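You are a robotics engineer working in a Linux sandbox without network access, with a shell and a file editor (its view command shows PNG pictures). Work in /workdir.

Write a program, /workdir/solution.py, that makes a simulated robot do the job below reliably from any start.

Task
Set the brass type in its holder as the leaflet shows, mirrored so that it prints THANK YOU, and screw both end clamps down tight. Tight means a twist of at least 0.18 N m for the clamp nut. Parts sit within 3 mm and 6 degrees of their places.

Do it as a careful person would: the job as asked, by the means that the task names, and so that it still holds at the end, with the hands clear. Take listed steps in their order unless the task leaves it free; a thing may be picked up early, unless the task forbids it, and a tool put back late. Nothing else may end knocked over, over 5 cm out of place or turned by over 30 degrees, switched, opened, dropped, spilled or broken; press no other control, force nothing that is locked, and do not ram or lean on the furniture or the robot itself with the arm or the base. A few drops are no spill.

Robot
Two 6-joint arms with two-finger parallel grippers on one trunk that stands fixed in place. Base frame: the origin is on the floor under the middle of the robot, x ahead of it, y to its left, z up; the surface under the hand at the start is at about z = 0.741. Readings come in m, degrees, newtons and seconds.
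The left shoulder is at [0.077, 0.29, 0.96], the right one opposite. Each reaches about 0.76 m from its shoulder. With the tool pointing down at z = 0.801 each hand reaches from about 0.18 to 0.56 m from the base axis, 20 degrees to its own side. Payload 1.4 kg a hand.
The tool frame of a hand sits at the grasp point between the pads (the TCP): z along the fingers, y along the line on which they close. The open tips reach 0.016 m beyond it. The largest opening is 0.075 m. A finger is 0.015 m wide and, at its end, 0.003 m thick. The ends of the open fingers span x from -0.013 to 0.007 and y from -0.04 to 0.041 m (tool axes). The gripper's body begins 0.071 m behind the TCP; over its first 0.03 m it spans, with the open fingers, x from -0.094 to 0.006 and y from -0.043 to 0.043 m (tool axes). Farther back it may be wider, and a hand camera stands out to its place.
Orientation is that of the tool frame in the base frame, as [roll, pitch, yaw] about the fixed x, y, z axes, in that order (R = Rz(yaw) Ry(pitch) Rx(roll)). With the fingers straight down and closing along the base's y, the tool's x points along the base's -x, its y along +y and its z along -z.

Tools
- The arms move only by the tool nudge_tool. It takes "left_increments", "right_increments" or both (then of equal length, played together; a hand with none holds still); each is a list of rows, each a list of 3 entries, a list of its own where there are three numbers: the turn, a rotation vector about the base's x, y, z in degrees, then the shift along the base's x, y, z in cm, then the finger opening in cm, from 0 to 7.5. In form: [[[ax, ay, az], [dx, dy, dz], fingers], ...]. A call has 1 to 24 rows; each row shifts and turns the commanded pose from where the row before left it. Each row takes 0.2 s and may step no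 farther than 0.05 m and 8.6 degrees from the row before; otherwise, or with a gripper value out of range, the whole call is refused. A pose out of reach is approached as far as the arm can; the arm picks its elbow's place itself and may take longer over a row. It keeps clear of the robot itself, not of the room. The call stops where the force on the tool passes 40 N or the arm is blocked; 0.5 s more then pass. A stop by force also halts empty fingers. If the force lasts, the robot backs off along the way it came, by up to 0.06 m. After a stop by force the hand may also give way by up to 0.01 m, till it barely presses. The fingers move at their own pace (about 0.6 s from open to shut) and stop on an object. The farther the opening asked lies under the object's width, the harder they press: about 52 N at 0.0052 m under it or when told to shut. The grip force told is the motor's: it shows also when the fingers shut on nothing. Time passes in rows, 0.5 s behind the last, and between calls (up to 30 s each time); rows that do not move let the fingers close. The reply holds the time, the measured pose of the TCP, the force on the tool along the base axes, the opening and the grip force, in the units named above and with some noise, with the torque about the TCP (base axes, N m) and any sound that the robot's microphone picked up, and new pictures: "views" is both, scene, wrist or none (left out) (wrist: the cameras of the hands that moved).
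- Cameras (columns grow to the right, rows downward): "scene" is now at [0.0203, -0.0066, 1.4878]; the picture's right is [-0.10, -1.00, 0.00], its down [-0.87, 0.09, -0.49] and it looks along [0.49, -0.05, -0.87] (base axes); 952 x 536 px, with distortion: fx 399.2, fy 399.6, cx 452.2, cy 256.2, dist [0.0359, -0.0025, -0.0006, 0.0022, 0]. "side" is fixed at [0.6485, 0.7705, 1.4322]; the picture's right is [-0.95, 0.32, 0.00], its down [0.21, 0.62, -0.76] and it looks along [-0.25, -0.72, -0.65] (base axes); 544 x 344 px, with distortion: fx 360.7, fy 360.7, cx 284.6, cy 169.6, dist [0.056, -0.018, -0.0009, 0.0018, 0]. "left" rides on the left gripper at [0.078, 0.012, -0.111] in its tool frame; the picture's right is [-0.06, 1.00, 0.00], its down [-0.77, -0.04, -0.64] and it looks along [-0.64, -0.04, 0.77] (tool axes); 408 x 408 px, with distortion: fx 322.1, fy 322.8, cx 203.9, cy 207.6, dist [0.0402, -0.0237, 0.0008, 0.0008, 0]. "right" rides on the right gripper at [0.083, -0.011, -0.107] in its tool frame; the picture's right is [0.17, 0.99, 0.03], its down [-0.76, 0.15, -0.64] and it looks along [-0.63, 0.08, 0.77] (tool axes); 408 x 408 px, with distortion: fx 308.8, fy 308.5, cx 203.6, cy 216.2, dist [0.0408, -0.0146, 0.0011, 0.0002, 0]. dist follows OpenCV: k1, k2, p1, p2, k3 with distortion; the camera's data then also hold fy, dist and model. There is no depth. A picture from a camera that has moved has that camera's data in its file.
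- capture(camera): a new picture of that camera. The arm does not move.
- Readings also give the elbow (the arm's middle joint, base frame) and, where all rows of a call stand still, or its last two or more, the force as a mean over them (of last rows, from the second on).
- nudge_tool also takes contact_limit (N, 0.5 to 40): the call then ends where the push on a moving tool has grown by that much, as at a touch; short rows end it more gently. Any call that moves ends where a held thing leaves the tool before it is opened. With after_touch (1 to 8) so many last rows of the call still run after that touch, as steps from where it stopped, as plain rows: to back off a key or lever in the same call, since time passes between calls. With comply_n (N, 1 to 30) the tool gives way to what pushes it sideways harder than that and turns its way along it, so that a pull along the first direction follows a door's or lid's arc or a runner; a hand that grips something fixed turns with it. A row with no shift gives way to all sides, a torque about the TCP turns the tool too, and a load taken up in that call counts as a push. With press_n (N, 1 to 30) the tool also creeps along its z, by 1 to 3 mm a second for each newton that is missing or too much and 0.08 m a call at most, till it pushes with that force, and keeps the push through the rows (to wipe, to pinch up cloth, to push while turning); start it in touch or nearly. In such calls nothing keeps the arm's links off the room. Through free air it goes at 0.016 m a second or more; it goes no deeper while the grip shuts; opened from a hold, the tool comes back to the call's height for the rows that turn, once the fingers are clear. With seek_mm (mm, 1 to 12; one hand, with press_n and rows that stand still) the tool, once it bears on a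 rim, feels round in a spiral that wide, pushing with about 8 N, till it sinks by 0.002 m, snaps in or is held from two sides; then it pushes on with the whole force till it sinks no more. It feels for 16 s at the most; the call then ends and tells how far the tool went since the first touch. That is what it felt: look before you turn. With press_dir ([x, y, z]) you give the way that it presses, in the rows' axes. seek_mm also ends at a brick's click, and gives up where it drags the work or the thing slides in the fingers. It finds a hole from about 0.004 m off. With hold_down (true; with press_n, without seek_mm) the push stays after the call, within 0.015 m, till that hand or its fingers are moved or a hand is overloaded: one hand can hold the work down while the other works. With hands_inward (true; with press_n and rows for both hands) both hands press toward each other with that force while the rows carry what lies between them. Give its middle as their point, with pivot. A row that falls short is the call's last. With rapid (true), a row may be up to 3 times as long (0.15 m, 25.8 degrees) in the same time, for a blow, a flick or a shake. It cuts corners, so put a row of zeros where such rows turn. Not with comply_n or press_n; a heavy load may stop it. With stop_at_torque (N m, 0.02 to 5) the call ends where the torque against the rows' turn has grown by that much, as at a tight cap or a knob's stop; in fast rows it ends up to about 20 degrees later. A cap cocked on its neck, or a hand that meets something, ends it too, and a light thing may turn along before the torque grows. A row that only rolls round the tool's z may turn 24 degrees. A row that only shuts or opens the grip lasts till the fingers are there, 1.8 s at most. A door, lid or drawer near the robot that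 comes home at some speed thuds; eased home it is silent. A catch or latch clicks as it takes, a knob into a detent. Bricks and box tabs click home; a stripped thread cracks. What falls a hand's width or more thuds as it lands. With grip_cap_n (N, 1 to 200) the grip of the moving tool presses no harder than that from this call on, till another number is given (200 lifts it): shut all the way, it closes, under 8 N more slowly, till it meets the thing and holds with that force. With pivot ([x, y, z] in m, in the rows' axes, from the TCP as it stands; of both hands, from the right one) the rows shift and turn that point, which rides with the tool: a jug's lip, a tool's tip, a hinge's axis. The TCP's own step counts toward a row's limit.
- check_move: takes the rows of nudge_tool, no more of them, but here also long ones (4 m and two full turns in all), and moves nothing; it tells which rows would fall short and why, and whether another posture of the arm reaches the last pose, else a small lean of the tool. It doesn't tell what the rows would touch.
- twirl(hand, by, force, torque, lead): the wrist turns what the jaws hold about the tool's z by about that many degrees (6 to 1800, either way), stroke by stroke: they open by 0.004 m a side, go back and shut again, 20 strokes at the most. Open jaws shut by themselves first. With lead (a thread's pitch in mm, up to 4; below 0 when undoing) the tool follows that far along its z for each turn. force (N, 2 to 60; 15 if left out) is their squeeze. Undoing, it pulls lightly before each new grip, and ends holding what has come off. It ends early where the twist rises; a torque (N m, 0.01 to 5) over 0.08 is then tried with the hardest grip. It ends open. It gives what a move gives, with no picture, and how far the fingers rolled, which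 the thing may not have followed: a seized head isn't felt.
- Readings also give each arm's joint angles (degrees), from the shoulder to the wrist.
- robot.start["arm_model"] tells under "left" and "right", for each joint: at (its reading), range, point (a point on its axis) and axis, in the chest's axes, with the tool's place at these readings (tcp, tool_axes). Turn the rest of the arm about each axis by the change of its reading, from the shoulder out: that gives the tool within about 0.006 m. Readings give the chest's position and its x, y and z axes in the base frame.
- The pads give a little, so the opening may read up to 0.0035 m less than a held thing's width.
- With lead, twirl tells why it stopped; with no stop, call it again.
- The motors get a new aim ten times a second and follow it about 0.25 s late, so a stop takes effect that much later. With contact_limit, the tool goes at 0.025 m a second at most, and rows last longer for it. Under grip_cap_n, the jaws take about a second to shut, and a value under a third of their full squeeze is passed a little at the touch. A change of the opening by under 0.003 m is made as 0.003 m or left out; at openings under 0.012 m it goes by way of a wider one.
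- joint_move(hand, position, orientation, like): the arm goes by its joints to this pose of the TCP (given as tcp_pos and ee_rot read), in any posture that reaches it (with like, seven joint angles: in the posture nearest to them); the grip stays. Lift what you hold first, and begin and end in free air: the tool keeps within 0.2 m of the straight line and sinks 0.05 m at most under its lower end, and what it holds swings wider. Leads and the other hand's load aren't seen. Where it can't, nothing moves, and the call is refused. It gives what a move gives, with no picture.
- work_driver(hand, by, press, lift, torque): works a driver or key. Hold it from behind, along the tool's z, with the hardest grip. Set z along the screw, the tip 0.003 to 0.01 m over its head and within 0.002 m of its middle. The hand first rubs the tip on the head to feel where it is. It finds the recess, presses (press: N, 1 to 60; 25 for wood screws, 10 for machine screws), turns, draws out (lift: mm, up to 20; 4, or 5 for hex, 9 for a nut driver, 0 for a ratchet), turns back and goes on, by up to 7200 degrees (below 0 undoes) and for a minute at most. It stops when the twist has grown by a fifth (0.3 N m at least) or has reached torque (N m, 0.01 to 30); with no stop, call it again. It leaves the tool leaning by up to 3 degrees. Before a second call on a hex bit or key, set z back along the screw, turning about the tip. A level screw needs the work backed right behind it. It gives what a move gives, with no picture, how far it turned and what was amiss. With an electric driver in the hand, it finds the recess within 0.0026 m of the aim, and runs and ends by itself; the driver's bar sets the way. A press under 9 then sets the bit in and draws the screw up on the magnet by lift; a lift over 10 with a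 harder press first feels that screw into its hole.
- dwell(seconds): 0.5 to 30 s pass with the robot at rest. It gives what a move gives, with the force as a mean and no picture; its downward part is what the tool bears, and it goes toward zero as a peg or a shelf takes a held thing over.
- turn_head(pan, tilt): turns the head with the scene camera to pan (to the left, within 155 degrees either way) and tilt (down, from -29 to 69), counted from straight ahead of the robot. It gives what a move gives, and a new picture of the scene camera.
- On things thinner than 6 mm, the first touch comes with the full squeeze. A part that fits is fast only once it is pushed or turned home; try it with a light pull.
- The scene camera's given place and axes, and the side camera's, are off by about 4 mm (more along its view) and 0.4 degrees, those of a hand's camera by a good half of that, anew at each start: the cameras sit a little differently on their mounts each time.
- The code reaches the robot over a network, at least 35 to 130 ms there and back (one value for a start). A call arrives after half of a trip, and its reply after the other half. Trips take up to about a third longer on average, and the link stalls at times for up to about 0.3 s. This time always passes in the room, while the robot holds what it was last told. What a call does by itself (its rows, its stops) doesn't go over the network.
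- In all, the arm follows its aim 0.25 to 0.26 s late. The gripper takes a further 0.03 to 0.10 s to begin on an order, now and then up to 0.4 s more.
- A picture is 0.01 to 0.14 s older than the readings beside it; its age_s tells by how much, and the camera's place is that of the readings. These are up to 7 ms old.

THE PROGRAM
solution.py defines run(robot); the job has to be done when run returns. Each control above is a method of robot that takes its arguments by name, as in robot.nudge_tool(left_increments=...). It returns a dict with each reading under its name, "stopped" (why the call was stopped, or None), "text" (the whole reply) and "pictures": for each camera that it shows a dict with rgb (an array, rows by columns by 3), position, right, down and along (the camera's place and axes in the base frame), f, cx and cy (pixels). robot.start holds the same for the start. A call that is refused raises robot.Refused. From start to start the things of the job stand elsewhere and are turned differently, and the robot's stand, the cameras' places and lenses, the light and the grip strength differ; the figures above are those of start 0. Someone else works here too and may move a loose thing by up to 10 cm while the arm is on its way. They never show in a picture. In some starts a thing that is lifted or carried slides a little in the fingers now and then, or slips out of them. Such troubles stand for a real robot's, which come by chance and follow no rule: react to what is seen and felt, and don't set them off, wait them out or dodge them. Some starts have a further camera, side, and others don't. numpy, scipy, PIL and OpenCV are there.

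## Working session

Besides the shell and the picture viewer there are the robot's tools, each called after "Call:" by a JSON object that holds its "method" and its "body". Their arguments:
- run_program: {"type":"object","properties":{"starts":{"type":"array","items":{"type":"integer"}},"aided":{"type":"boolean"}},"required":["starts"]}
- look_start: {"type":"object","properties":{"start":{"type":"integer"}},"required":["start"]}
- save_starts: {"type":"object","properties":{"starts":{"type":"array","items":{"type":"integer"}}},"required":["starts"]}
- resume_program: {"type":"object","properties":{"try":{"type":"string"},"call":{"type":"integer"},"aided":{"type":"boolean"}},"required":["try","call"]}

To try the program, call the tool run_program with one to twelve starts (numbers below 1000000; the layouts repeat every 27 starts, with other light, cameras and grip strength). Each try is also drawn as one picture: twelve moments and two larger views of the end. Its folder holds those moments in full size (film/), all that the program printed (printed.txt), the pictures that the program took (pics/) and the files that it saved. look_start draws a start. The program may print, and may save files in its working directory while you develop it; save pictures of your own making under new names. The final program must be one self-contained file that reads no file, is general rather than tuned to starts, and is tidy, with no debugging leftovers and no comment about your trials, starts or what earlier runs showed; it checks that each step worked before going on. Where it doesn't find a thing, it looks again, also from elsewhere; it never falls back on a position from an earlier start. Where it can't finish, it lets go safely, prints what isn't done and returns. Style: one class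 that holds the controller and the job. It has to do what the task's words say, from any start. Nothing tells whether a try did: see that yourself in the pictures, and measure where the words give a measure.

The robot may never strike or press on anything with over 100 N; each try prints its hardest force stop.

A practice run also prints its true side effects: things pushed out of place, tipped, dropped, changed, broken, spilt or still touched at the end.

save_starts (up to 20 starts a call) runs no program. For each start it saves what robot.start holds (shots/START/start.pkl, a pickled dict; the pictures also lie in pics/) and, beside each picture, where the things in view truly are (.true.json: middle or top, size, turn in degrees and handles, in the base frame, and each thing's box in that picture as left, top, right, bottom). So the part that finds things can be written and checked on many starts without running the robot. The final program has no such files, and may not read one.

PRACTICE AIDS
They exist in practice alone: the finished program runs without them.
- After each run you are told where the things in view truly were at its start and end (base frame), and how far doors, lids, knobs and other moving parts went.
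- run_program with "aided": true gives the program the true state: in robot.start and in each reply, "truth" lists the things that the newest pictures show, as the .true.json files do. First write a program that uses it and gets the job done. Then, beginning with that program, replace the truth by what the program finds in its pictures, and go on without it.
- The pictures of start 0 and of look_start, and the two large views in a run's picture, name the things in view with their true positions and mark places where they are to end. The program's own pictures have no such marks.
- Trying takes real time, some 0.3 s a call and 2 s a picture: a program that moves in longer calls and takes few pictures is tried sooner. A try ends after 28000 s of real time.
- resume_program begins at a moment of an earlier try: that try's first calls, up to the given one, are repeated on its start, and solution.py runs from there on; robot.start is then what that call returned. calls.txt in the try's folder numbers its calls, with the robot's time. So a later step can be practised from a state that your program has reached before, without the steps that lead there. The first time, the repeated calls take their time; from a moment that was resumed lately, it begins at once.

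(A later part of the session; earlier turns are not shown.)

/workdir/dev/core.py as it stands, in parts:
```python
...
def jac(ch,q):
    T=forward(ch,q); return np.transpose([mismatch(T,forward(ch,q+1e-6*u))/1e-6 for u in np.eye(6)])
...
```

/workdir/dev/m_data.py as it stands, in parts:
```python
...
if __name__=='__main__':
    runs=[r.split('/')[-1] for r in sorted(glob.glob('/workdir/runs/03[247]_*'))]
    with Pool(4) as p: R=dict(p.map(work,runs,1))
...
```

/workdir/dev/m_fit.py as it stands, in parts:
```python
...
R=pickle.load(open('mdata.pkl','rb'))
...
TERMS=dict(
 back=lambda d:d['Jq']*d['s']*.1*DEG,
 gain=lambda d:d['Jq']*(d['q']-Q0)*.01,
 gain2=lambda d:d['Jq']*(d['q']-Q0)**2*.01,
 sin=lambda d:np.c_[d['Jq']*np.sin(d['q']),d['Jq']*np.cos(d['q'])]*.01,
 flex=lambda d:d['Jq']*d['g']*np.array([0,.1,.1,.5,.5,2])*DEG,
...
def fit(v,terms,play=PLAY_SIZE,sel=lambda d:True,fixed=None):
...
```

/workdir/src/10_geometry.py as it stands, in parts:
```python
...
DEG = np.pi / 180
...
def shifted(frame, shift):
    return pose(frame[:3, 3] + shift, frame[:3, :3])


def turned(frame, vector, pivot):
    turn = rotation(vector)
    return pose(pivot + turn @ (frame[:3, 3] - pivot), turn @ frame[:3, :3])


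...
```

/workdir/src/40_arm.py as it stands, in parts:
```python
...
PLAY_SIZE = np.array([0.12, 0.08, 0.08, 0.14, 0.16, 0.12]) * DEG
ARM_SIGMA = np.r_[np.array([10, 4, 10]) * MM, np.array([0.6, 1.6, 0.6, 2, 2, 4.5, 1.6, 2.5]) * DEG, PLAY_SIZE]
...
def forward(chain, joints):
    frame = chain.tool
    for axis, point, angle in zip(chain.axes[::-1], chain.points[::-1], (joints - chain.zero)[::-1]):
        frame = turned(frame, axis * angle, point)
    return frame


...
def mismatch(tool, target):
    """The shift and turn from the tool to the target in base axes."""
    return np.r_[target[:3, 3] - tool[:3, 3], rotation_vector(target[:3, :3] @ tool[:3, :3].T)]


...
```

```bash
cd /workdir/dev; cat > m2.py <<'E'
from m_fit import *
np.set_printoptions(precision=1)
for v in R.values():
    for d in v['D']: d['Jv']=jac(v['C'][d['h']],d['q'])[:3]
TERMS['posoff']=lambda d:d['Jc'][:,:3]@d['Jv'][:,:5]*.5*DEG
for k,v in R.items():
    a,b=fit(v,[]),fit(v,['posoff'])
    if a[0]-b[0]>25: print(k,round(a[0]-b[0]),b[2][-5:]*.5,b[3][-5:]*.5)
v=R['037_start147']; ch=v['C']['right']; seen=[]
for d in v['D']:
    if d['h']!='right' or any(np.abs(d['q']-q).max()<6*DEG for q in seen): continue
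    seen.append(d['q']); J=d['Jc']; t=-np.linalg.solve(J.T@J+np.diag([1e3]*3+[1/(.3*DEG)**2]*3),J.T@d['r'])
    T=shifted(turned(d['T'],t[3:],d['T'][:3,3]),t[:3]); e=mismatch(forward(ch,d['m']),T)
    print(d['n'],(d['q']/DEG).round(),'true-read',e[:3]*1e3,round(np.linalg.norm(e[:3])*1e3,1),e[3:]/DEG,'res',t[:3]*1e3)
print('max tcp err per run',[[round(max(np.linalg.norm((d['T']-forward(v['C'][h],d['m']))[:3,3]) for d in v['D'] if d['h']==h)*1e3) for h in v['C']] for v in R.values()])
E
python3 m2.py
```

```text
037_start147 66 [0.1 0.1 0.1 0.3 0.2] [-0.9 -0.2 -0.7  1.   0. ]
037_start53 32 [-0.2  0.2  0.1  0.2  0.3] [-0.5  0.4  0.3  0.4 -1. ]
15 [28. 42. 67. 48. 90. -0.] true-read [-0.7 10.1  3.9] 10.8 [-0.1 -4.3  2.2] res [-7.2  5.1  2.2]
17 [ 25.  57.  48.  68. 107.  61.] true-read [0.  9.5 0.6] 9.5 [-0.4 -3.3  2.5] res [-3.2  2.6  2.3]
19 [ 30.  54.  57.  58.  71. -49.] true-read [-0.1 10.2  2.3] 10.5 [ 0.8 -5.1  2.4] res [-7.4  3.3  4.3]
24 [35. 59. 53. 57. 88.  1.] true-read [-0.7 10.5  0.4] 10.5 [ 0.8 -4.3  2.8] res [-6.2  3.6  2.9]
26 [41. 59. 52. 72. 89.  1.] true-read [-2.4  9.9 -0.9] 10.2 [ 1.9 -3.6  3.1] res [-7.1  0.5  5.9]
28 [14. 63. 45. 62. 89.  2.] true-read [ 4.8  2.4 -1.5] 5.6 [-1.2 -4.1  2.3] res [0.5 0.4 1.1]
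30 [14. 36. 93. 55. 88.  1.] true-read [0.8 3.3 0.7] 3.5 [-0.  -4.2  3.1] res [-0.1  3.6  4.4]
32 [-1. 65. 41. 78. 89.  3.] true-read [ 4.7 -3.4 -3.5] 6.8 [-1.8 -4.   2.8] res [ 2.1 -0.3  2.5]
34 [-12.  65.  40.  78.  89.   3.] true-read [ 2.5 -5.1 -4.9] 7.5 [-2.7 -3.6  2.9] res [1.8 1.4 0.3]
100 [20. 65. 49. 31. 89.  1.] true-read [-0.5  2.2  5.3] 5.7 [-1.6 -4.8  1. ] res [-3.4  3.3  0.9]
119 [ 42.  33. 121.  28. 143.  88.] true-read [ 1.4 12.   7.1] 14.0 [ 0.4 -1.4  1.4] res [9.9 7.9 0.8]
133 [ -8.  52.  73.  58. 110.  89.] true-read [-2.4  2.4  2.7] 4.3 [-2.2 -2.7  2.5] res [2.2 8.  2.4]
149 [ 19.  62.  49.  63.  69. -61.] true-read [ 5.   4.9 -0.8] 7.0 [-0.1 -5.4  2.3] res [-1.8  2.4  2. ]
216 [ 10.  31. 112.  37.  67. -77.] true-read [2.5 7.  0.6] 7.4 [-0.9 -5.4  2.6] res [ 2.5  4.7 -1.1]
228 [ 19.  58.  56.  56.  72. -45.] true-read [2.2 6.3 1.9] 6.9 [-0.3 -5.4  2.3] res [-4.   4.4  3.8]
299 [ 22.  71.  38.  72. 101.  74.] true-read [ 5.4  4.1 -4.4] 8.0 [-0.1 -3.4  2.5] res [ 2.9  1.5 -0.1]
395 [ 40.  68.  41.  76. 118.  95.] true-read [-4.8 11.4  0.6] 12.4 [ 0.7 -2.5  2.3] res [-4.1  0.   4.2]
412 [ 22.  64.  46.  60.  63. -57.] true-read [ 5.6  5.1 -1.5] 7.7 [ 0.2 -5.7  2. ] res [-1.4  1.6  1.4]
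472 [ 22.  65.  52.  53.  65. -57.] true-read [2.8 4.6 0.8] 5.4 [ 0.2 -5.7  2.1] res [-2.3  0.9  2.8]
492 [ 20.  19. 131.   7.  77. -19.] true-read [0.5 4.8 6.9] 8.4 [-0.9 -5.2  1.9] res [ 2.6  1.9 -1.4]
505 [ 24.  70.  36.  64.  64. -55.] true-read [ 8.   6.5 -3.6] 11.0 [ 0.1 -5.6  2. ] res [ 1.9 -1.1 -0.6]
742 [ 35.  26. 123.  15.  66. -43.] true-read [-0.8 10.5  6.2] 12.2 [ 1.1 -5.4  1.7] res [-1.1  4.3  0.5]
3144 [ 38.  34. 111.   5.  77. -14.] true-read [-3.1  8.9  7.9] 12.3 [ 0.7 -5.2  1.4] res [-3.1  3.9  0. ]
3159 [ 24.  67.  43.  56.  57. -53.] true-read [ 4.5  7.1 -1.9] 8.7 [ 0.1 -5.9  1.8] res [-0.5 -0.   0.5]
3284 [ 24.  68.  49.  48.  57. -53.] true-read [2.2 6.6 0. ] 6.9 [ 0.2 -5.9  1.8] res [-2.5  2.5  1.5]
3435 [15. 54. 67. 41. 90.  7.] true-read [-2.1  4.3  5. ] 7.0 [-1.5 -4.4  1.9] res [-4.6  5.9  4.3]
3453 [ 36.  34. 104.  32.  71. -49.] true-read [-1.1 11.9  4.9] 12.9 [ 1.2 -5.   2.5] res [-1.5  2.6  3. ]
3687 [ -2.  47.  78.  47.  78. -35.] true-read [1.9 3.  1.7] 3.9 [-2.4 -4.6  2.3] res [1.  5.8 1.7]
3708 [ 48.  40.  93.  51. 106.  96.] true-read [-5.1 14.4  1.9] 15.4 [ 1.6 -2.8  2.4] res [-2.7  4.9  2.3]
4073 [22. 61. 45. 62. 87.  2.] true-read [ 4.4  4.6 -1. ] 6.5 [-0.3 -4.2  2.4] res [-2.1  2.4  1.6]
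4077 [26. 53. 65. 38. 88.  1.] true-read [-1.4  8.5  5.3] 10.1 [-0.6 -4.5  1.9] res [-5.4  6.2  3.6]
4081 [28. 58. 56. 42. 88.  2.] true-read [-2.4  9.3  5. ] 10.8 [-0.1 -4.6  2.1] res [-7.2  6.   3.8]
4083 [30. 61. 49. 46. 88.  1.] true-read [0.4 7.8 3.4] 8.5 [-0.1 -4.6  1.9] res [-5.1  3.7  2.5]
max tcp err per run [[5, 17], [22, 15], [7, 12], [4, 15], [15, 10], [11, 20], [6, 12], [5, 5], [11, 6], [17, 9], [15, 5], [4, 9], [7, 9], [12, 11], [7, 11], [9, 6], [24, 12], [7, 4], [10, 13], [21, 12], [7, 14], [8, 6], [5, 5], [4, 4], [9, 11], [7, 22], [19, 16], [5, 19], [4, 9], [6, 6]]
```

```bash
cd /workdir/dev; cat > m2.py <<'E'
from m_fit import *
np.set_printoptions(precision=1)
v=R[sys.argv[1]]; hand=sys.argv[2]; ch=v['C'][hand]; seen=[]; keep=set()
for d in v['D']:
    if sum(np.abs(d['q']-q).max()<3*DEG for q in seen)<1: seen.append(d['q']); keep.add(d['n'])
sel=lambda d:d['n'] in keep
for t in [None,*TERMS]:
    f=fit(v,[t] if t else [],sel=sel); print(t,round(f[0]),round(f[1],1),f[2+(hand=='right')][11:])
f=fit(v,[],sel=sel); o=11*(hand=='right'); x=f[2+(hand=='right')]*ARM_SIGMA[:11]; print(x*np.array([1e3]*3+[1/DEG]*8))
for d,c in zip(filter(sel,v['D']),f[4]):
    if d['h']!=hand: continue
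    r=d['r']+np.c_[d['Js'],d['Jq']]@(x-v['x'][o:o+11])
    J=d['Jc']; t=-np.linalg.solve(J.T@J+np.diag([1e3]*3+[1/(.3*DEG)**2]*3),J.T@r)
    print(d['n'],[m[0][:2] for m in d['ms']],(d['q']/DEG).round(),d['s'].round().astype(int),round(c),'res',t[:3]*1e3,t[3:]/DEG)
E
python3 m2.py 037_start147 right | head -64
```

```text
None 1335 10.3 []
back 1315 9.8 [ 1.4 -0.2 -0.2  0.2 -0.7 -0.3]
gain 1091 7.8 [ 1.6  1.4 -1.6 -2.1 -1.6 -0.2]
gain2 1182 8.6 [ 2.3  5.7 -1.6 -0.   0.8 -0.2]
sin 1068 7.4 [ 1.2 -1.3  0.6 -1.6 -0.8 -0.3 -1.2 -2.9  1.8  1.4  1.6  0.6]
flex 1251 9.4 [-0.   1.5  1.4  0.6 -0.1 -0.7]
gback 1329 10.1 [-0.  -0.  -0.   0.6 -0.8 -0.3]
err 1267 9.5 [ 2.4 -1.2 -1.   0.2 -1.5 -0.6]
tpos 1268 9.5 [ 1.2 -0.3 -2.2]
trot 1327 10.1 [0.9 0.7 0.2]
brot 1333 10.1 [ 0.8 -0.2 -1. ]
[-16.7   2.5   9.6  -0.    0.1   0.2   0.4   1.2  -5.9   1.5  -2.6]
15 ['ho'] [28. 42. 67. 48. 90. -0.] [ 1 -1  1 -1  0  1] 24 res [-3.3  3.9 -1.4] [0.1 0.3 0.5]
17 ['ho'] [ 25.  57.  48.  68. 107.  61.] [-1  1 -1  1  1  1] 6 res [-0.2  0.6 -1.3] [-0.   0.3  0. ]
19 ['ho'] [ 30.  54.  57.  58.  71. -49.] [ 1  1 -1  1 -1 -1] 57 res [-3.5  2.3  0.9] [-0.   0.1  0.3]
24 ['ho', 'T'] [35. 59. 53. 57. 88.  1.] [ 1 -1  1 -1 -1  1] 32 res [-2.3  2.4 -0.6] [0.  0.2 0.6]
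26 ['ho', 'A'] [41. 59. 52. 72. 89.  1.] [ 1  1 -1  1  1 -1] 33 res [-3.3  0.2  2.4] [0.1 0.3 0.5]
28 ['ho', 'K'] [14. 63. 45. 62. 89.  2.] [-1  0  1 -1  1  1] 22 res [ 2.9 -2.1 -2.2] [ 0.   0.4 -0.2]
30 ['ho', 'nu'] [14. 36. 93. 55. 88.  1.] [ 1 -1  0 -1 -1 -1] 23 res [0.2 2.6 2.5] [0.3 0.1 0.5]
32 ['O'] [-1. 65. 41. 78. 89.  3.] [-1 -1  1 -1  0  1] 14 res [ 2.9 -2.8  0.7] [ 0.  -0.  -0.1]
34 ['cl'] [-12.  65.  40.  78.  89.   3.] [-1  1 -1  1  1  1] 4 res [ 1.7 -1.3 -0.8] [ 0.  0. -0.]
100 ['H'] [20. 65. 49. 31. 89.  1.] [ 1 -1  1 -1  1  1] 5 res [-0.9 -0.9 -3. ] [ 0. -0. -0.]
119 ['ho'] [ 42.  33. 121.  28. 143.  88.] [ 1  1  0  0 -1  1] 47 res [12.4  3.4 -1.2] [0.3 0.7 0.2]
133 ['cl'] [ -8.  52.  73.  58. 110.  89.] [ 1  1 -1  0 -1 -1] 14 res [-0.1  6.   1.9] [ 0.  -0.   0.1]
135 ['cl'] [ -8.  55.  73.  54. 110.  89.] [-1  0  1 -1 -1  1] 10 res [0.2 5.  1.7] [0.  0.  0.1]
149 ['ho'] [ 19.  62.  49.  63.  69. -61.] [ 1  1  0  0  0 -1] 2 res [ 1.1  0.5 -1.1] [-0. -0.  0.]
208 ['ho'] [ 20.  67.  49.  60.  69. -61.] [ 1  1 -1  1  0  1] 4 res [ 2.3 -0.8 -1. ] [-0.1  0.   0. ]
212 ['ho'] [ 20.  66.  45.  66.  69. -61.] [ 1  1 -1  1  0  0] 6 res [ 2.4 -0.9 -2.8] [-0.1  0.  -0. ]
216 ['nu'] [ 10.  31. 112.  37.  67. -77.] [-1  1  1 -1  1 -1] 8 res [ 1.8  3.7 -1.2] [-0. -0. -0.]
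218 ['nu'] [ 10.  34. 113.  33.  67. -76.] [-1  1 -1  0  1 -1] 10 res [ 2.5  3.2 -0.5] [-0. -0.  0.]
228 ['ho'] [ 19.  58.  56.  56.  72. -45.] [ 1  1  1 -1 -1  1] 27 res [-1.3  2.3  0.7] [-0.  -0.1  0.2]
299 ['ho'] [ 22.  71.  38.  72. 101.  74.] [ 1  0  1 -1  0  1] 59 res [ 5.3 -0.9 -3.7] [-0.   0.4  0. ]
395 ['T'] [ 40.  68.  41.  76. 118.  95.] [-1  1  1 -1  1 -1] 12 res [-1.5 -1.3  0.7] [-0.  -0.  -0.2]
397 ['T'] [ 40.  69.  44.  72. 118.  95.] [ 1  0  1 -1  1 -1] 8 res [-2.1 -0.2  0.5] [-0.  -0.  -0.2]
410 ['ho'] [ 21.  63.  46.  61.  63. -57.] [-1  0  1  0 -1  1] 6 res [ 2.6 -1.6 -2.2] [-0.1  0.  -0.1]
472 ['ho'] [ 22.  65.  52.  53.  65. -57.] [ 0 -1  1 -1  0  1] 6 res [ 0.4 -1.8 -0.4] [ 0.1 -0.1  0. ]
488 ['ho'] [ 21.  63.  49.  58.  63. -58.] [-1  0 -1  1  0 -1] 1 res [ 0.8  0.1 -2. ] [-0.1  0.   0. ]
492 ['H'] [ 20.  19. 131.   7.  77. -19.] [-1  1 -1  0  1  1] 4 res [ 1.8  0.3 -0.7] [ 0.  -0.  -0.1]
494 ['H'] [ 21.  24. 133.   1.  77. -19.] [1 1 0 0 1 1] 2 res [ 1.2  0.9 -0.6] [ 0. -0. -0.]
505 ['ho'] [ 24.  70.  36.  64.  64. -55.] [-1  1 -1  1  0 -1] 50 res [ 6.  -2.9 -4.2] [-0.2  0.  -0.3]
742 ['ho'] [ 35.  26. 123.  15.  66. -43.] [ 1  1  0  1  1 -1] 2 res [0.2 2.6 0.1] [-0.1  0.   0. ]
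756 ['H'] [ 35.  25. 121.  18.  67. -43.] [ 1  1  1  0  0 -1] 2 res [ 0.7  1.4 -1. ] [ 0.  -0.   0.1]
758 ['H'] [ 35.  29. 122.  13.  67. -43.] [ 1  1  1  0  0 -1] 4 res [ 1.   1.9 -1.2] [ 0.   0.  -0.1]
953 ['ho'] [ 23.  68.  40.  61.  63. -55.] [-1 -1  1 -1 -1 -1] 33 res [ 4.4 -1.6 -4.2] [-0.3  0.  -0.2]
1186 ['ho'] [ 23.  66.  44.  58.  60. -55.] [-1  1  1  1 -1  0] 11 res [ 2.7 -1.6 -3.1] [-0.2  0.1 -0.2]
1234 ['ho'] [ 23.  65.  41.  61.  61. -55.] [-1 -1 -1  1  0  0] 15 res [ 3.  -1.5 -3.8] [-0.2  0.1 -0.2]
1641 ['ho'] [ 24.  70.  33.  67.  63. -55.] [-1  1 -1  1 -1 -1] 81 res [ 7.3 -5.  -5.2] [-0.3  0.1 -0.5]
2549 ['ho'] [ 24.  67.  37.  65.  63. -55.] [ 1  1 -1 -1 -1  0] 33 res [ 4.9 -3.2 -4.2] [-0.2  0.1 -0.2]
2992 ['ho'] [ 25.  67.  46.  55.  66. -55.] [ 1 -1 -1  1  1  0] 9 res [ 0.7 -2.3 -2.5] [0.1 0.  0.1]
3136 ['ho'] [ 25.  69.  43.  57.  67. -55.] [ 1  0  1 -1  0  0] 8 res [ 2.2 -2.  -2.6] [0.  0.  0.1]
3144 ['A'] [ 38.  34. 111.   5.  77. -14.] [ 1  1 -1 -1  0 -1] 4 res [-1.6  1.6 -0.7] [ 0.  -0.   0.1]
3146 ['A'] [ 38.  37. 112.   0.  78. -14.] [-1  1 -1 -1  1 -1] 2 res [ 0.   1.3 -1.1] [ 0. -0.  0.]
3157 ['ho'] [ 24.  65.  43.  57.  57. -52.] [-1  1 -1  1 -1  1] 12 res [ 3.1 -2.4 -3. ] [-0.1  0.  -0.3]
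3284 ['ho'] [ 24.  68.  49.  48.  57. -53.] [ 0 -1  1 -1  0  0] 1 res [ 0.6  0.1 -1.9] [-0.1  0.   0.1]
3288 ['ho'] [ 24.  66.  46.  53.  57. -53.] [ 0  1 -1  1 -1  0] 2 res [ 0.7  1.6 -2.6] [-0.2  0.1  0.2]
3435 ['K'] [15. 54. 67. 41. 90.  7.] [ 1  0  1 -1  1 -1] 10 res [-3.5  2.8  1.8] [-0.  0.  0.]
3437 ['K'] [14. 55. 70. 37. 90.  7.] [-1 -1  1 -1  1 -1] 7 res [-2.4  2.   1.9] [-0. -0. -0.]
3453 ['ho'] [ 36.  34. 104.  32.  71. -49.] [-1  1  1 -1 -1  0] 5 res [0.7 2.1 0.9] [-0.1  0.   0.1]
3687 ['O'] [ -2.  47.  78.  47.  78. -35.] [-1  1 -1  0  0 -1] 16 res [0.4 3.3 0.6] [ 0.  -0.1 -0.2]
3689 ['O'] [ -2.  50.  79.  43.  78. -36.] [-1 -1  1 -1 -1 -1] 9 res [-1.5  0.7  2.9] [ 0.  -0.  -0.1]
3708 ['ho'] [ 48.  40.  93.  51. 106.  96.] [ 1  1  1 -1  0  0] 5 res [-1.6  3.4 -0.8] [-0. -0.  0.]
4073 ['ho'] [22. 61. 45. 62. 87.  2.] [ 1 -1 -1  0 -1  1] 9 res [ 1.3  0.5 -1.8] [0.  0.5 0.2]
4077 ['ho'] [26. 53. 65. 38. 88.  1.] [ 1  0 -1  1 -1 -1] 41 res [-2.7  3.7  0.4] [-0.1  0.3  0.3]
4081 ['ho'] [28. 58. 56. 42. 88.  2.] [ 1  1 -1  1  1  1] 36 res [-3.8  3.9  0.1] [0.1 0.1 0.5]
```

```bash
cd /workdir/dev; sed -i "s/03\[247\]_\*/03[24567]_*/; s/<\.78/<.75/g" m_data.py; export OMP_NUM_THREADS=1; python3 m_data.py >/dev/null; cat > m3.py <<'E'
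from m_fit import *
from scipy.optimize import least_squares
np.set_printoptions(precision=1)
def thin(v,hand):
    seen=[]; out=[]
    for d in v['D']:
        if d['h']==hand and not any(np.abs(d['q']-q).max()<2.5*DEG for q in seen): seen.append(d['q']); out.append(d)
    return out
def run(k,hand,nk=6):
    v=R[k]; ch=v['C'][hand]; D=thin(v,hand); o=11*(hand=='right'); knots=np.array([25,32,39,46,53,60,70])*DEG
    for d in D: Jp=d['Jq']*PLAY_SIZE; d['W']=np.linalg.inv(np.linalg.cholesky(np.eye(len(d['r']))+Jp@Jp.T))
    def res(x):
        a=x[:11]*ARM_SIGMA[:11]; out=[x[:15],x[15:]*.5]
        for d in D:
            kk=np.interp(d['q'][2],knots,np.r_[x[15:],0])
            out.append(d['W']@(d['r']+np.c_[d['Js'],d['Jq']]@(a-v['x'][o:o+11])+d['Jh']@(x[11:15]*[.003,.003,.001,.01])-d['Jc'][:,:3]@a[:3]*kk))
        return np.concatenate(out)
    s=least_squares(res,np.zeros(21)); a=s.x[:11]*ARM_SIGMA[:11]
    print(k,hand,len(D),round(2*s.cost/len(D),1),a*np.array([1e3]*3+[1/DEG]*8),'lost%',(s.x[15:]*100).round(),'min elbow',round(min(d['q'][2] for d in D)/DEG))
for k,h in (('037_start147','right'),('037_start147','left'),('036_start120','right'),('036_start39','left'),('037_start53','right'),('032_start38','right'),('034_start46','left'),('032_start30','left'),('032_start30','right'),('032_start28','right'),('032_start31','right'),('036_start88','right'),('037_start68','right')): run(k,h)
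E
python3 m3.py
```

```text
037_start147 right 58 7.1 [-20.1   3.3   8.8   0.   -0.4  -0.1   1.8  -0.7  -4.5   1.1  -2.7] lost% [ 75.  46.  29.  13.  -3. -20.] min elbow 29
037_start147 left 66 3.8 [12.9 -0.6  0.5  0.1 -1.   0.4  1.8 -0.7  3.6  1.5  0.7] lost% [ 0. 96. 35. 21. 15.  8.] min elbow 36
036_start120 right 12 5.8 [-19.7   4.5   7.   -0.2   0.1  -0.3   1.2  -1.2  -3.7   0.8  -3. ] lost% [  0.  62.  40.  23.  -9. -12.] min elbow 34
036_start39 left 21 5.6 [12.5 -1.   1.2  0.4 -1.1  0.4  1.9 -0.5  3.3  1.3  0.6] lost% [72. 86. 80. 26. 19. -1.] min elbow 28
037_start53 right 49 7.6 [17.5  1.6  2.6 -0.3 -1.2  0.1  1.6  0.8  3.3  1.6  3.1] lost% [  -0.  203. -106.   71.   16.   11.] min elbow 35
032_start38 right 67 4.1 [16.2 -1.9  4.3 -0.2 -0.9 -0.1  1.6  0.3  3.1 -0.5  2.1] lost% [ 0. -0. 62. 33. 17.  9.] min elbow 42
034_start46 left 76 3.8 [16.4  2.8  1.7  0.1 -0.6 -0.1  0.9  0.4  3.6 -0.5  1.3] lost% [ -0. -85.  38.   6.  11.   9.] min elbow 38
032_start30 left 72 4.0 [13.9  4.1 -1.3  0.2 -0.8 -0.3  1.2 -0.2  3.4 -1.4  1.6] lost% [ 0. -0. 82. -9. 13.  2.] min elbow 42
032_start30 right 31 4.3 [-11.4   6.1   1.7  -0.1  -0.8   0.7   1.4  -1.   -1.8   2.4  -4. ] lost% [  0.   0.  24.  -5.  -4. -11.] min elbow 44
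032_start28 right 34 4.0 [12.8 -6.3 -3.2 -0.1 -0.7 -0.5  1.  -0.6  3.8 -2.3  2.6] lost% [-0. 93. 12. 90. -6.  0.] min elbow 37
032_start31 right 46 3.6 [-12.5   3.1   3.5  -0.2  -1.2   0.2   2.   -0.9  -2.6   0.8  -4.7] lost% [-0. 10.  8.  2. -2.  0.] min elbow 36
036_start88 right 12 3.7 [ 4.1  3.4  1.8 -0.5 -0.7 -0.6  1.8 -1.   2.4 -0.6 -3. ] lost% [103.  92. -64.  75. -98. -24.] min elbow 27
037_start68 right 36 3.8 [-6.8  1.2  2.9  0.  -1.1 -0.   2.2 -1.2 -0.8 -0.4 -5.1] lost% [26. 21. 18. 18.  7. 10.] min elbow 25
```

```bash
cd /workdir; ls; ls src dev; wc -l src/*; cat src/10_geometry.py src/20_shapes.py src/25_grasp.py
```

```text
dev
pics
runs
shots
solution.py
src
start0
dev:
build.py
check.py
core.py
cp.py
drift.py
e1.py
e10.py
e11.py
e2.py
e3.py
e4.py
e5.py
e6.py
e7.py
e8.py
e9.py
ed.py
exp_arm.py
exp_head.py
finger.pkl
fit_finger.py
fit_holder.py
ikfit.py
ikfit2.py
ikfit3.py
lib.py
logger.py
m2.py
m3.py
m_data.py
m_fit.py
mdata.pkl
meas.pkl
meas2.pkl
mont.py
notes.py
plot.py
q.py
sag.pkl
show.py
sits.py
slips.py
t_armfit.py
t_armfit2.py
t_armfit3.py
t_dbg.py
t_dims.py
t_hand.py
t_hold.py
t_hold2.py
t_hold3.py
t_hold4.py
t_ik.py
t_lag.py
t_lag2.py
t_low.py
t_meas.py
t_nut.py
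t_parts.py
t_plan.py
t_play.py
t_plot.py
t_prof.py
t_refit.py
t_replay.py
t_sag.py
t_scene.py
t_tmp.py
t_tmp2.py
t_tmp3.py
t_var.py
x_gather.py

src:
10_geometry.py
20_shapes.py
25_grasp.py
30_vision.py
35_bench.py
40_arm.py
50_settings.py
60_control.py
62_move.py
64_look.py
66_plan.py
68_job.py
90_run.py
  120 src/10_geometry.py
  133 src/20_shapes.py
  101 src/25_grasp.py
  240 src/30_vision.py
   91 src/35_bench.py
  179 src/40_arm.py
   43 src/50_settings.py
   95 src/60_control.py
  138 src/62_move.py
  222 src/64_look.py
   96 src/66_plan.py
  328 src/68_job.py
    4 src/90_run.py
 1790 total
"""Sets the brass type of THANK YOU in its holder and screws both end clamps down.

Lengths are in metres and angles in radians; a pose is a 4 x 4 matrix. The holder's frame has
x along the row to the right, y away from the red stripe and z up from the top of the plate.
A part's frame stands on its foot and is parallel to the holder's once the part is in place.
"""
import itertools
from types import SimpleNamespace as Record

import cv2
import numpy as np
from scipy.ndimage import gaussian_filter1d
from scipy.spatial import ConvexHull
from scipy.spatial.transform import Rotation

MM = 0.001
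DEG = np.pi / 180
EX, EY, EZ = np.eye(3)


# ---------------------------------------------------------------- geometry

def rotation(vector):
    return cv2.Rodrigues(np.asarray(vector, float))[0]


def rotation_vector(matrix):
    skew = (matrix - matrix.T)[[2, 0, 1], [1, 2, 0]] / 2
    if np.trace(matrix) < -0.9:
        return Rotation.from_matrix(matrix).as_rotvec()
    return skew / np.sinc(np.arctan2(np.linalg.norm(skew), (np.trace(matrix) - 1) / 2) / np.pi)


def pose(position=(0, 0, 0), axes=np.eye(3)):
    result = np.eye(4)
    result[:3, :3] = axes
    result[:3, 3] = position
    return result


def upright(position, yaw):
    return pose(position, rotation(yaw * EZ))


def inverse(frame):
    return pose(-frame[:3, 3] @ frame[:3, :3], frame[:3, :3].T)


def apply(frame, points):
    return np.asarray(points) @ frame[:3, :3].T + frame[:3, 3]


def screw(vector):
    """The pose for three shifts followed by a rotation vector."""
    return pose(vector[:3], rotation(vector[3:]))


def between(first, second):
    """The shift and turn that lead from the first pose to the second, in the first one's axes."""
    step = inverse(first) @ second
    return np.r_[step[:3, 3], rotation_vector(step[:3, :3])]


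def shifted(frame, shift):
    return pose(frame[:3, 3] + shift, frame[:3, :3])


def turned(frame, vector, pivot):
    turn = rotation(vector)
    return pose(pivot + turn @ (frame[:3, 3] - pivot), turn @ frame[:3, :3])


def wrap(angle, period=2 * np.pi):
    return (angle + period / 2) % period - period / 2


def yaw_of(frame):
    return np.arctan2(frame[1, 0] - frame[0, 1], frame[0, 0] + frame[1, 1])


def unit(vectors):
    return vectors / np.maximum(np.linalg.norm(vectors, axis=-1, keepdims=True), 1e-12)


def tool_axes(heading, lean, bank=0.0):
    """Fingers down with the camera looking along heading, then swung to the left by bank and forward by lean."""
    return rotation(heading * EZ) @ rotation(bank * EX) @ rotation(-lean * EY) @ np.diag([-1.0, 1.0, -1.0])


def corners(xs, ys, zs):
    return np.array(list(itertools.product(xs, ys, zs)), float)


def solid(points):
    """The bounding planes of the convex hull of the points."""
    return np.unique(ConvexHull(points).equations.round(9), axis=0)


def clearance(points, planes):
    return (points @ planes[:, :3].T + planes[:, 3]).max(-1)


def hidden(eye, points, planes, margin):
    """Whether the lines from the eye to the points pass through a solid grown by the margin."""
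    start = planes[:, :3] @ eye + planes[:, 3] - margin
    end = points @ planes[:, :3].T + planes[:, 3] - margin
    cross = start / np.where(np.abs(start - end) < 1e-12, 1e-12, start - end)
    enter = np.where(start > 0, np.where(end > 0, 2, cross), 0).max(-1)
    leave = np.where((start <= 0) & (end > 0), cross, 1).min(-1)
    return enter < leave


def arc(x, y, radius, first=0, last=345, count=24):
    angles = np.linspace(first, last, count) * DEG
    return [(x + radius * np.cos(a), y + radius * np.sin(a)) for a in angles]


def rectangle(left, right, near, far):
    return [(left, near), (right, near), (right, far), (left, far)]


# ---------------------------------------------------------------- the parts, the holder and the hand

ROW = ("T", "H", "A", "N", "K", "heart", "Y", "O", "U")
TYPE_WIDTH = {name: width * MM for name, width in zip(ROW, (15.5, 17.0, 18.2, 17.6, 16.5, 21.0, 17.6, 18.9, 17.1))}
TYPE_DEPTH, TYPE_BODY, TYPE_HEIGHT = 21.0 * MM, 21.1 * MM, 22.6 * MM
REVERSIBLE = ("H", "N", "O")
# Outlines of the mirrored faces in mm, with the raised metal to the left of the line.
GLYPHS = {
    "T": [[(6.6, 8.2), (-6.6, 8.2), (-6.6, 4.4), (-1.9, 4.4), (-1.9, -8.2), (1.9, -8.2), (1.9, 4.4), (6.6, 4.4)]],
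    "H": [[(-7.2, -8.2), (-3.4, -8.2), (-3.4, -1.9), (3.4, -1.9), (3.4, -8.2), (7.2, -8.2), (7.2, 8.2),
           (3.4, 8.2), (3.4, 1.9), (-3.4, 1.9), (-3.4, 8.2), (-7.2, 8.2)]],
    "A": [[(1.9, 8.2), (-1.9, 8.2), (-7.8, -8.2), (-3.9, -8.2), (-2.6, -4.4), (2.6, -4.4), (3.9, -8.2), (7.8, -8.2)],
          [(0, 2.9), (1.5, -1.3), (-1.5, -1.3)]],
    "N": [[(-7.3, -8.2), (-3.5, -8.2), (3.5, 2.2), (3.5, -8.2), (7.3, -8.2), (7.3, 8.2), (3.5, 8.2),
           (-3.5, -2.2), (-3.5, 8.2), (-7.3, 8.2)]],
    "K": [[(2.8, 8.2), (2.8, 1.8), (-2.4, 8.2), (-7, 8.2), (-1.3, 1.2), (-7, -8.2), (-2.7, -8.2), (1.6, -0.9),
           (2.8, -2.2), (2.8, -8.2), (6.6, -8.2), (6.6, 8.2)]],
    "heart": [[(0, -8.2)] + arc(4.5, 3.1, 4.7, -42, 163, 9) + arc(-4.5, 3.1, 4.7, 17, 222, 9)[1:]],
    "Y": [[(-1.9, -1.5), (-1.9, -8.2), (1.9, -8.2), (1.9, -1.5), (7.7, 8.2), (3.4, 8.2), (0, 2.2), (-3.4, 8.2),
           (-7.7, 8.2)]],
    "O": [arc(0, 0, 8.2), arc(0, 0, 4.3)[::-1]],
    "U": [[(-3.5, 8.2), (-7.3, 8.2)] + arc(0, -0.9, 7.3, 180, 360, 10) + [(7.3, 8.2), (3.5, 8.2)]
          + arc(0, -0.9, 3.5, 360, 180, 7)],
}
CLAMP_NOSE, CLAMP_TAIL, CLAMP_WIDTH, CLAMP_HEIGHT, CLAMP_HOLE = 37.7 * MM, 12.9 * MM, 20.7 * MM, 10.8 * MM, 3.6 * MM
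CLAMP_MIDDLE = (CLAMP_TAIL - CLAMP_NOSE) / 2
NUT_RADIUS, NUT_HEIGHT, NUT_HOLE = 12.7 * MM, 12 * MM, 3.0 * MM
PLATE_END, PLATE_SIDE, PLATE_THICKNESS = 144.2 * MM, 31.35 * MM, 10.8 * MM
RAIL_END, RAIL_INSIDE, RAIL_OUTSIDE, RAIL_HEIGHT = 93.2 * MM, 11.7 * MM, 15.9 * MM, 8.8 * MM
STRIPE_END, STRIPE_INSIDE, STRIPE_HEIGHT = 29.9 * MM, 23.9 * MM, 1.2 * MM
TAB_END, TAB_SIDE, TAB_HEIGHT = 166.8 * MM, 12.0 * MM, 3.6 * MM
# The plate's rim is bevelled, so the parts stand this far above the edges that show.
BEVEL = 1.2 * MM
STUD_PLACE, STUD_RADIUS, STUD_HEIGHT = 119.65 * MM, 3 * MM, 18.2 * MM

# One finger in the tool's frame, y counted from its gripping face: the outline that the hand camera sees.
FINGER_OUTLINE = MM * np.array([[-43.8, 1.4, -28.8], [-6.9, -0.1, 14.4], [5.7, 0.3, 15.8], [5.8, 2.9, 14.0],
                                [5.9, 7.4, -12.2], [6.05, 26.25, -57.6]])
FINGER_PIECES = [MM * np.vstack(rings) for rings in (
    (corners((-7, 6), (0, 3), (16,)), corners((-30, 6), (0, 7.6), (-12,))),
    (corners((-30, 6), (0, 7.6), (-12,)), corners((-70, 6), (0, 27), (-58, -90))))]
PALM = MM * corners((-90, 7), (-80, 80), (-120, -62))
FINGER_SOLIDS = [[solid(piece * [1, side, 1]) for piece in FINGER_PIECES] for side in (-1, 1)]
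PALM_SOLID = solid(PALM)
TIP = 16 * MM

# On leaving a face across its edge, the colour changes in any way, turns greener, darkens or brightens.
PLAIN, TINT, PALE, DARK = range(4)
EDGE_COLOUR = np.array([[0, 0, 0], [0, 0, 0], [-0.65, -0.62, -0.44], [0.58, 0.58, 0.58]])


def line_samples(start, end, spacing, look=PLAIN, weight=1.0, skip=0.5 * MM):
    """Rows of point, direction, look and weight along an edge."""
    start, end = np.asarray(start, float), np.asarray(end, float)
    length = np.linalg.norm(end - start)
    count = max(1, round((length - 2 * skip) / spacing))
    along = skip + (np.arange(count)[:, None] + 0.5) / count * (length - 2 * skip)
    direction = (end - start) / length
    return np.c_[start + along * direction, np.tile(np.r_[direction, look, weight], (count, 1))]


def ring_samples(outline, height, spacing, look=PLAIN, weight=1.0):
    ring = np.c_[outline, np.full(len(outline), height)]
    return np.vstack([line_samples(a, b, spacing, look, weight) for a, b in zip(ring, np.roll(ring, -1, 0))])


def block(outline, low, high, spacing, top=(PLAIN, 1.0), sides=1.0, foot=1.0):
    """The edges and the solid of an upright prism."""
    edges = [ring_samples(outline, high, spacing, *top), ring_samples(outline, low, spacing, PLAIN, foot)]
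    edges += [line_samples((*c, low), (*c, high), spacing, PLAIN, sides) for c in outline]
    edges = np.vstack(edges)
    return edges[edges[:, 7] > 0], solid([(*c, z) for c in outline for z in (low, high)])


def shape(blocks, extra, box):
    return Record(edges=np.vstack([edges for edges, _ in blocks] + extra), solids=[s for _, s in blocks], box=box)


def type_shape(name):
    half, deep = TYPE_WIDTH[name] / 2, TYPE_DEPTH / 2
    body = block(rectangle(-half, half, -deep, deep), 0, TYPE_BODY, 2.5 * MM, top=(PLAIN, 0.5), foot=0.7)
    face = [ring_samples(MM * np.array(ring), TYPE_HEIGHT, 2 * MM, PALE) for ring in GLYPHS[name]]
    return shape([body], face, corners((-half, half), (-deep, deep), (0, TYPE_HEIGHT)))


def clamp_shape():
    """The clamp's frame stands under its hole; its nose points along -x."""
    outline = rectangle(-CLAMP_NOSE, CLAMP_TAIL, -CLAMP_WIDTH / 2, CLAMP_WIDTH / 2)
    hole = ring_samples(arc(0, 0, CLAMP_HOLE, 0, 330, 12), CLAMP_HEIGHT, 3 * MM, DARK)
    return shape([block(outline, 0, CLAMP_HEIGHT, 2.5 * MM)], [hole],
                 corners((-CLAMP_NOSE, CLAMP_TAIL), (-CLAMP_WIDTH / 2, CLAMP_WIDTH / 2), (0, CLAMP_HEIGHT)))


def nut_shape():
    hole = ring_samples(arc(0, 0, NUT_HOLE, 0, 330, 12), NUT_HEIGHT, 3 * MM, DARK)
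    body = block(arc(0, 0, NUT_RADIUS, 0, 350, 36), 0, NUT_HEIGHT, 3 * MM, sides=0, foot=0)
    return shape([body], [hole], corners((-NUT_RADIUS, NUT_RADIUS), (-NUT_RADIUS, NUT_RADIUS), (0, NUT_HEIGHT)))


def holder_shape():
    """The plate's sides mirror the green bench, so its top stands out by its tint all round."""
    spacing, floor = 4 * MM, -PLATE_THICKNESS
    plate = rectangle(-PLATE_END, PLATE_END, -PLATE_SIDE, PLATE_SIDE)
    blocks = [block(plate, floor, 0, spacing, top=(TINT, 1.0), sides=0, foot=0)]
    for side in (-1, 1):
        rail = rectangle(-RAIL_END, RAIL_END, *sorted((side * RAIL_INSIDE, side * RAIL_OUTSIDE)))
        tab = rectangle(*sorted((side * (PLATE_END - 5 * MM), side * TAB_END)), -TAB_SIDE, TAB_SIDE)
        blocks += [block(rail, 0, RAIL_HEIGHT, 9 * MM, top=(PLAIN, 0.4), sides=0, foot=0),
                   block(tab, floor, floor + TAB_HEIGHT, spacing, top=(PLAIN, 0.6), sides=0, foot=0)]
    stripe = ring_samples(rectangle(-STRIPE_END, STRIPE_END, -PLATE_SIDE, -STRIPE_INSIDE), STRIPE_HEIGHT, 2 * MM, TINT)
    return shape(blocks, [stripe[stripe[:, 1] > MM - PLATE_SIDE]], None)


def finger_shape(opening):
    edges = []
    for side in (-1, 1):
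        chain = (FINGER_OUTLINE + opening / 2 * EY) * [1, side, 1]
        chain[0] += 0.25 * (chain[1] - chain[0])
        chain[-1] += 0.2 * (chain[-2] - chain[-1])
        edges += [line_samples(a, b, 3 * MM) for a, b in zip(chain, chain[1:])]
    return Record(edges=np.vstack(edges), solids=[])


def hand_solids(tool, opening):
    """The fingers and the palm as pairs of pose and solid."""
    return [(tool, PALM_SOLID)] + [(tool @ pose(side * opening / 2 * EY), piece)
                                   for side, pieces in zip((-1, 1), FINGER_SOLIDS) for piece in pieces]


SHAPES = {**{name: type_shape(name) for name in ROW}, "clamp": clamp_shape(), "nut": nut_shape()}
HOLDER = holder_shape()
PLATE = Record(edges=HOLDER.edges[HOLDER.edges[:, 6] == TINT], solids=HOLDER.solids)


# ---------------------------------------------------------------- grasps and the room that they need

HEADINGS = np.arange(24) * 15 * DEG
LEANS = np.array([5, 15, 22, 29, 36, 42, 47, 51, 55]) * DEG
SWEEP_BANKS = np.array([55, 50, 45]) * DEG
OFFSETS = np.array([0, -2, 2, -4, 4, -5.5, 5.5, -7]) * MM
# Ground plans as rows of middle x and y, half length and width, rounding and height.
PLANS = {**{name: [(0, 0, TYPE_WIDTH[name] / 2, TYPE_DEPTH / 2, 0, TYPE_HEIGHT)] for name in ROW},
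         "clamp": [(CLAMP_MIDDLE, 0, CLAMP_TAIL - CLAMP_MIDDLE, CLAMP_WIDTH / 2, 0, CLAMP_HEIGHT)],
         "nut": [(0, 0, 0, 0, NUT_RADIUS, NUT_HEIGHT)],
         None: [(0, 0, 0, 0, 14 * MM, TYPE_HEIGHT)],
         "holder": [(0, 0, PLATE_END, PLATE_SIDE, 0, 0), (0, 0, TAB_END, TAB_SIDE, 0, -2 * MM),
                    *((0, side * (RAIL_INSIDE + RAIL_OUTSIDE) / 2, RAIL_END, (RAIL_OUTSIDE - RAIL_INSIDE) / 2, 0, RAIL_HEIGHT)
                      for side in (-1, 1)),
                    *((side * STUD_PLACE, 0, 0, 0, STUD_RADIUS, STUD_HEIGHT) for side in (-1, 1))]}


def spaced(start, end, spacing):
    return np.linspace(start, end, 2 + int(np.abs(end - start).max() / spacing))


def skin(points, spacing):
    """Points all over the sides of a body that tapers from its first four corners to its last four."""
    rings = spaced(points[[0, 1, 3, 2]], points[[4, 5, 7, 6]], spacing)
    return np.vstack([spaced(a, b, spacing)[1:] for ring in rings for a, b in zip(ring, np.roll(ring, 1, 0))])


FINGER_SKIN = np.vstack([skin(FINGER_PIECES[0], 3.5 * MM), skin(FINGER_PIECES[1][[0, 1, 2, 3, 4, 6, 8, 10]], 12 * MM)])
PALM_SKIN = skin(MM * corners((-96, 7), (-48, 48), (-56, -100)), 25 * MM)
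CAMERA_SKIN = skin(MM * corners((-20, 20), (-13, 13), (-20, 0)), 7 * MM)
WRIST_SKIN = skin(MM * corners((-145, 0), (-35, 35), (-135, -260)), 40 * MM)


def hand_skin(mount, *openings):
    fingers = [(FINGER_SKIN + opening / 2 * EY) * [1, side, 1] for opening in openings for side in (-1, 1)]
    return np.vstack([*fingers, PALM_SKIN, apply(inverse(mount), CAMERA_SKIN)])


def ground_plan(name, place):
    """A thing's ground plan in the base frame, with its yaw added to each row."""
    plan = np.array(PLANS[name])
    plan[:, [0, 1, 5]] = apply(place, plan[:, [0, 1, 5]])
    return np.c_[plan, np.full(len(plan), yaw_of(place))]


def gap_to(plan, points):
    """The least distance from the points to the things of a ground plan."""
    offsets = (points[:, None, :2] - plan[:, :2]) @ [1, 1j] * np.exp(-1j * plan[:, 6])
    outside = np.abs([offsets.real, offsets.imag]) - plan[:, 2:4].T[:, None]
    aside = np.hypot(*outside.clip(0)) + outside.max(0).clip(None, 0) - plan[:, 4]
    return np.maximum(aside, points[:, 2:] - plan[:, 5]).min(initial=1)


def squared(name, heading):
    """The nearest heading at which the fingers lie flat on the part."""
    return heading if name == "nut" else heading - wrap(heading, 90 * DEG)


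def span(name, heading):
    """How wide a part is between fingers of this heading."""
    return 2 * NUT_RADIUS if name == "nut" else np.ptp(SHAPES[name].box @ rotation(heading * EZ)[:, 1])


def grasp_pose(name, heading, lean, offset):
    """The tool's pose in the part's frame, with the fingertips moved forward from its middle by the offset."""
    axes, middle = tool_axes(heading, lean), 0
    if name == "clamp":
        middle = CLAMP_MIDDLE if abs(np.sin(heading)) > 0.7 else -3 * MM
    lowest = np.array([min(lean / (45 * DEG), 1) * 6 * MM, 0, TIP])
    height = (RAIL_HEIGHT + 2.3 * MM if name in ROW else 2.8 * MM) + (6 * MM - lowest[0]) * np.sin(lean)
    return pose(middle * EX + rotation(heading * EZ) @ [offset, 0, height] - axes @ lowest, axes)


def sweep_pose(body, heading, bank):
    """The tool's pose with the flank on the camera's side against a part, and the tips a little past its middle."""
    axes, middle = tool_axes(heading, 0, bank), body[::2].mean(0)
    past = 0.55 * np.ptp(body[:, 2]) * unit(axes[:, 2] * [1, 1, 0])
    behind = (((body - middle) @ axes[:, 0]).min() - 6 * MM) * axes[:, 0]
    return pose(middle + past + behind + 5.5 * MM * EZ - TIP * axes[:, 2], axes)


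def squeezed(name, grip):
    """A part's pose in the tool's frame once the closing fingers have squared and centred it."""
    middle = apply(grip, SHAPES[name].box.mean(0))
    across = grip[1, :3] * [1, 1, 0]
    across = unit(across if name == "nut" else across * (np.abs(across) == np.abs(across).max()))
    normal = grip[:3, :3] @ across
    turn = unit(np.cross(normal, EY)) * np.arccos(np.clip(normal[1], -1, 1))
    return shifted(turned(grip, turn, middle), -middle[1] * EY)


def opening_for(name, heading):
    return span(name, heading) + 13 * MM


def clockwise_room(efforts):
    """For each grasp in a table of efforts, how far its heading can turn clockwise through possible grasps."""
    runs = np.cumprod([np.roll(efforts < np.inf, count, 1) for count in range(14)], 0)
    return runs[1:].sum(0) * HEADINGS[1]
```

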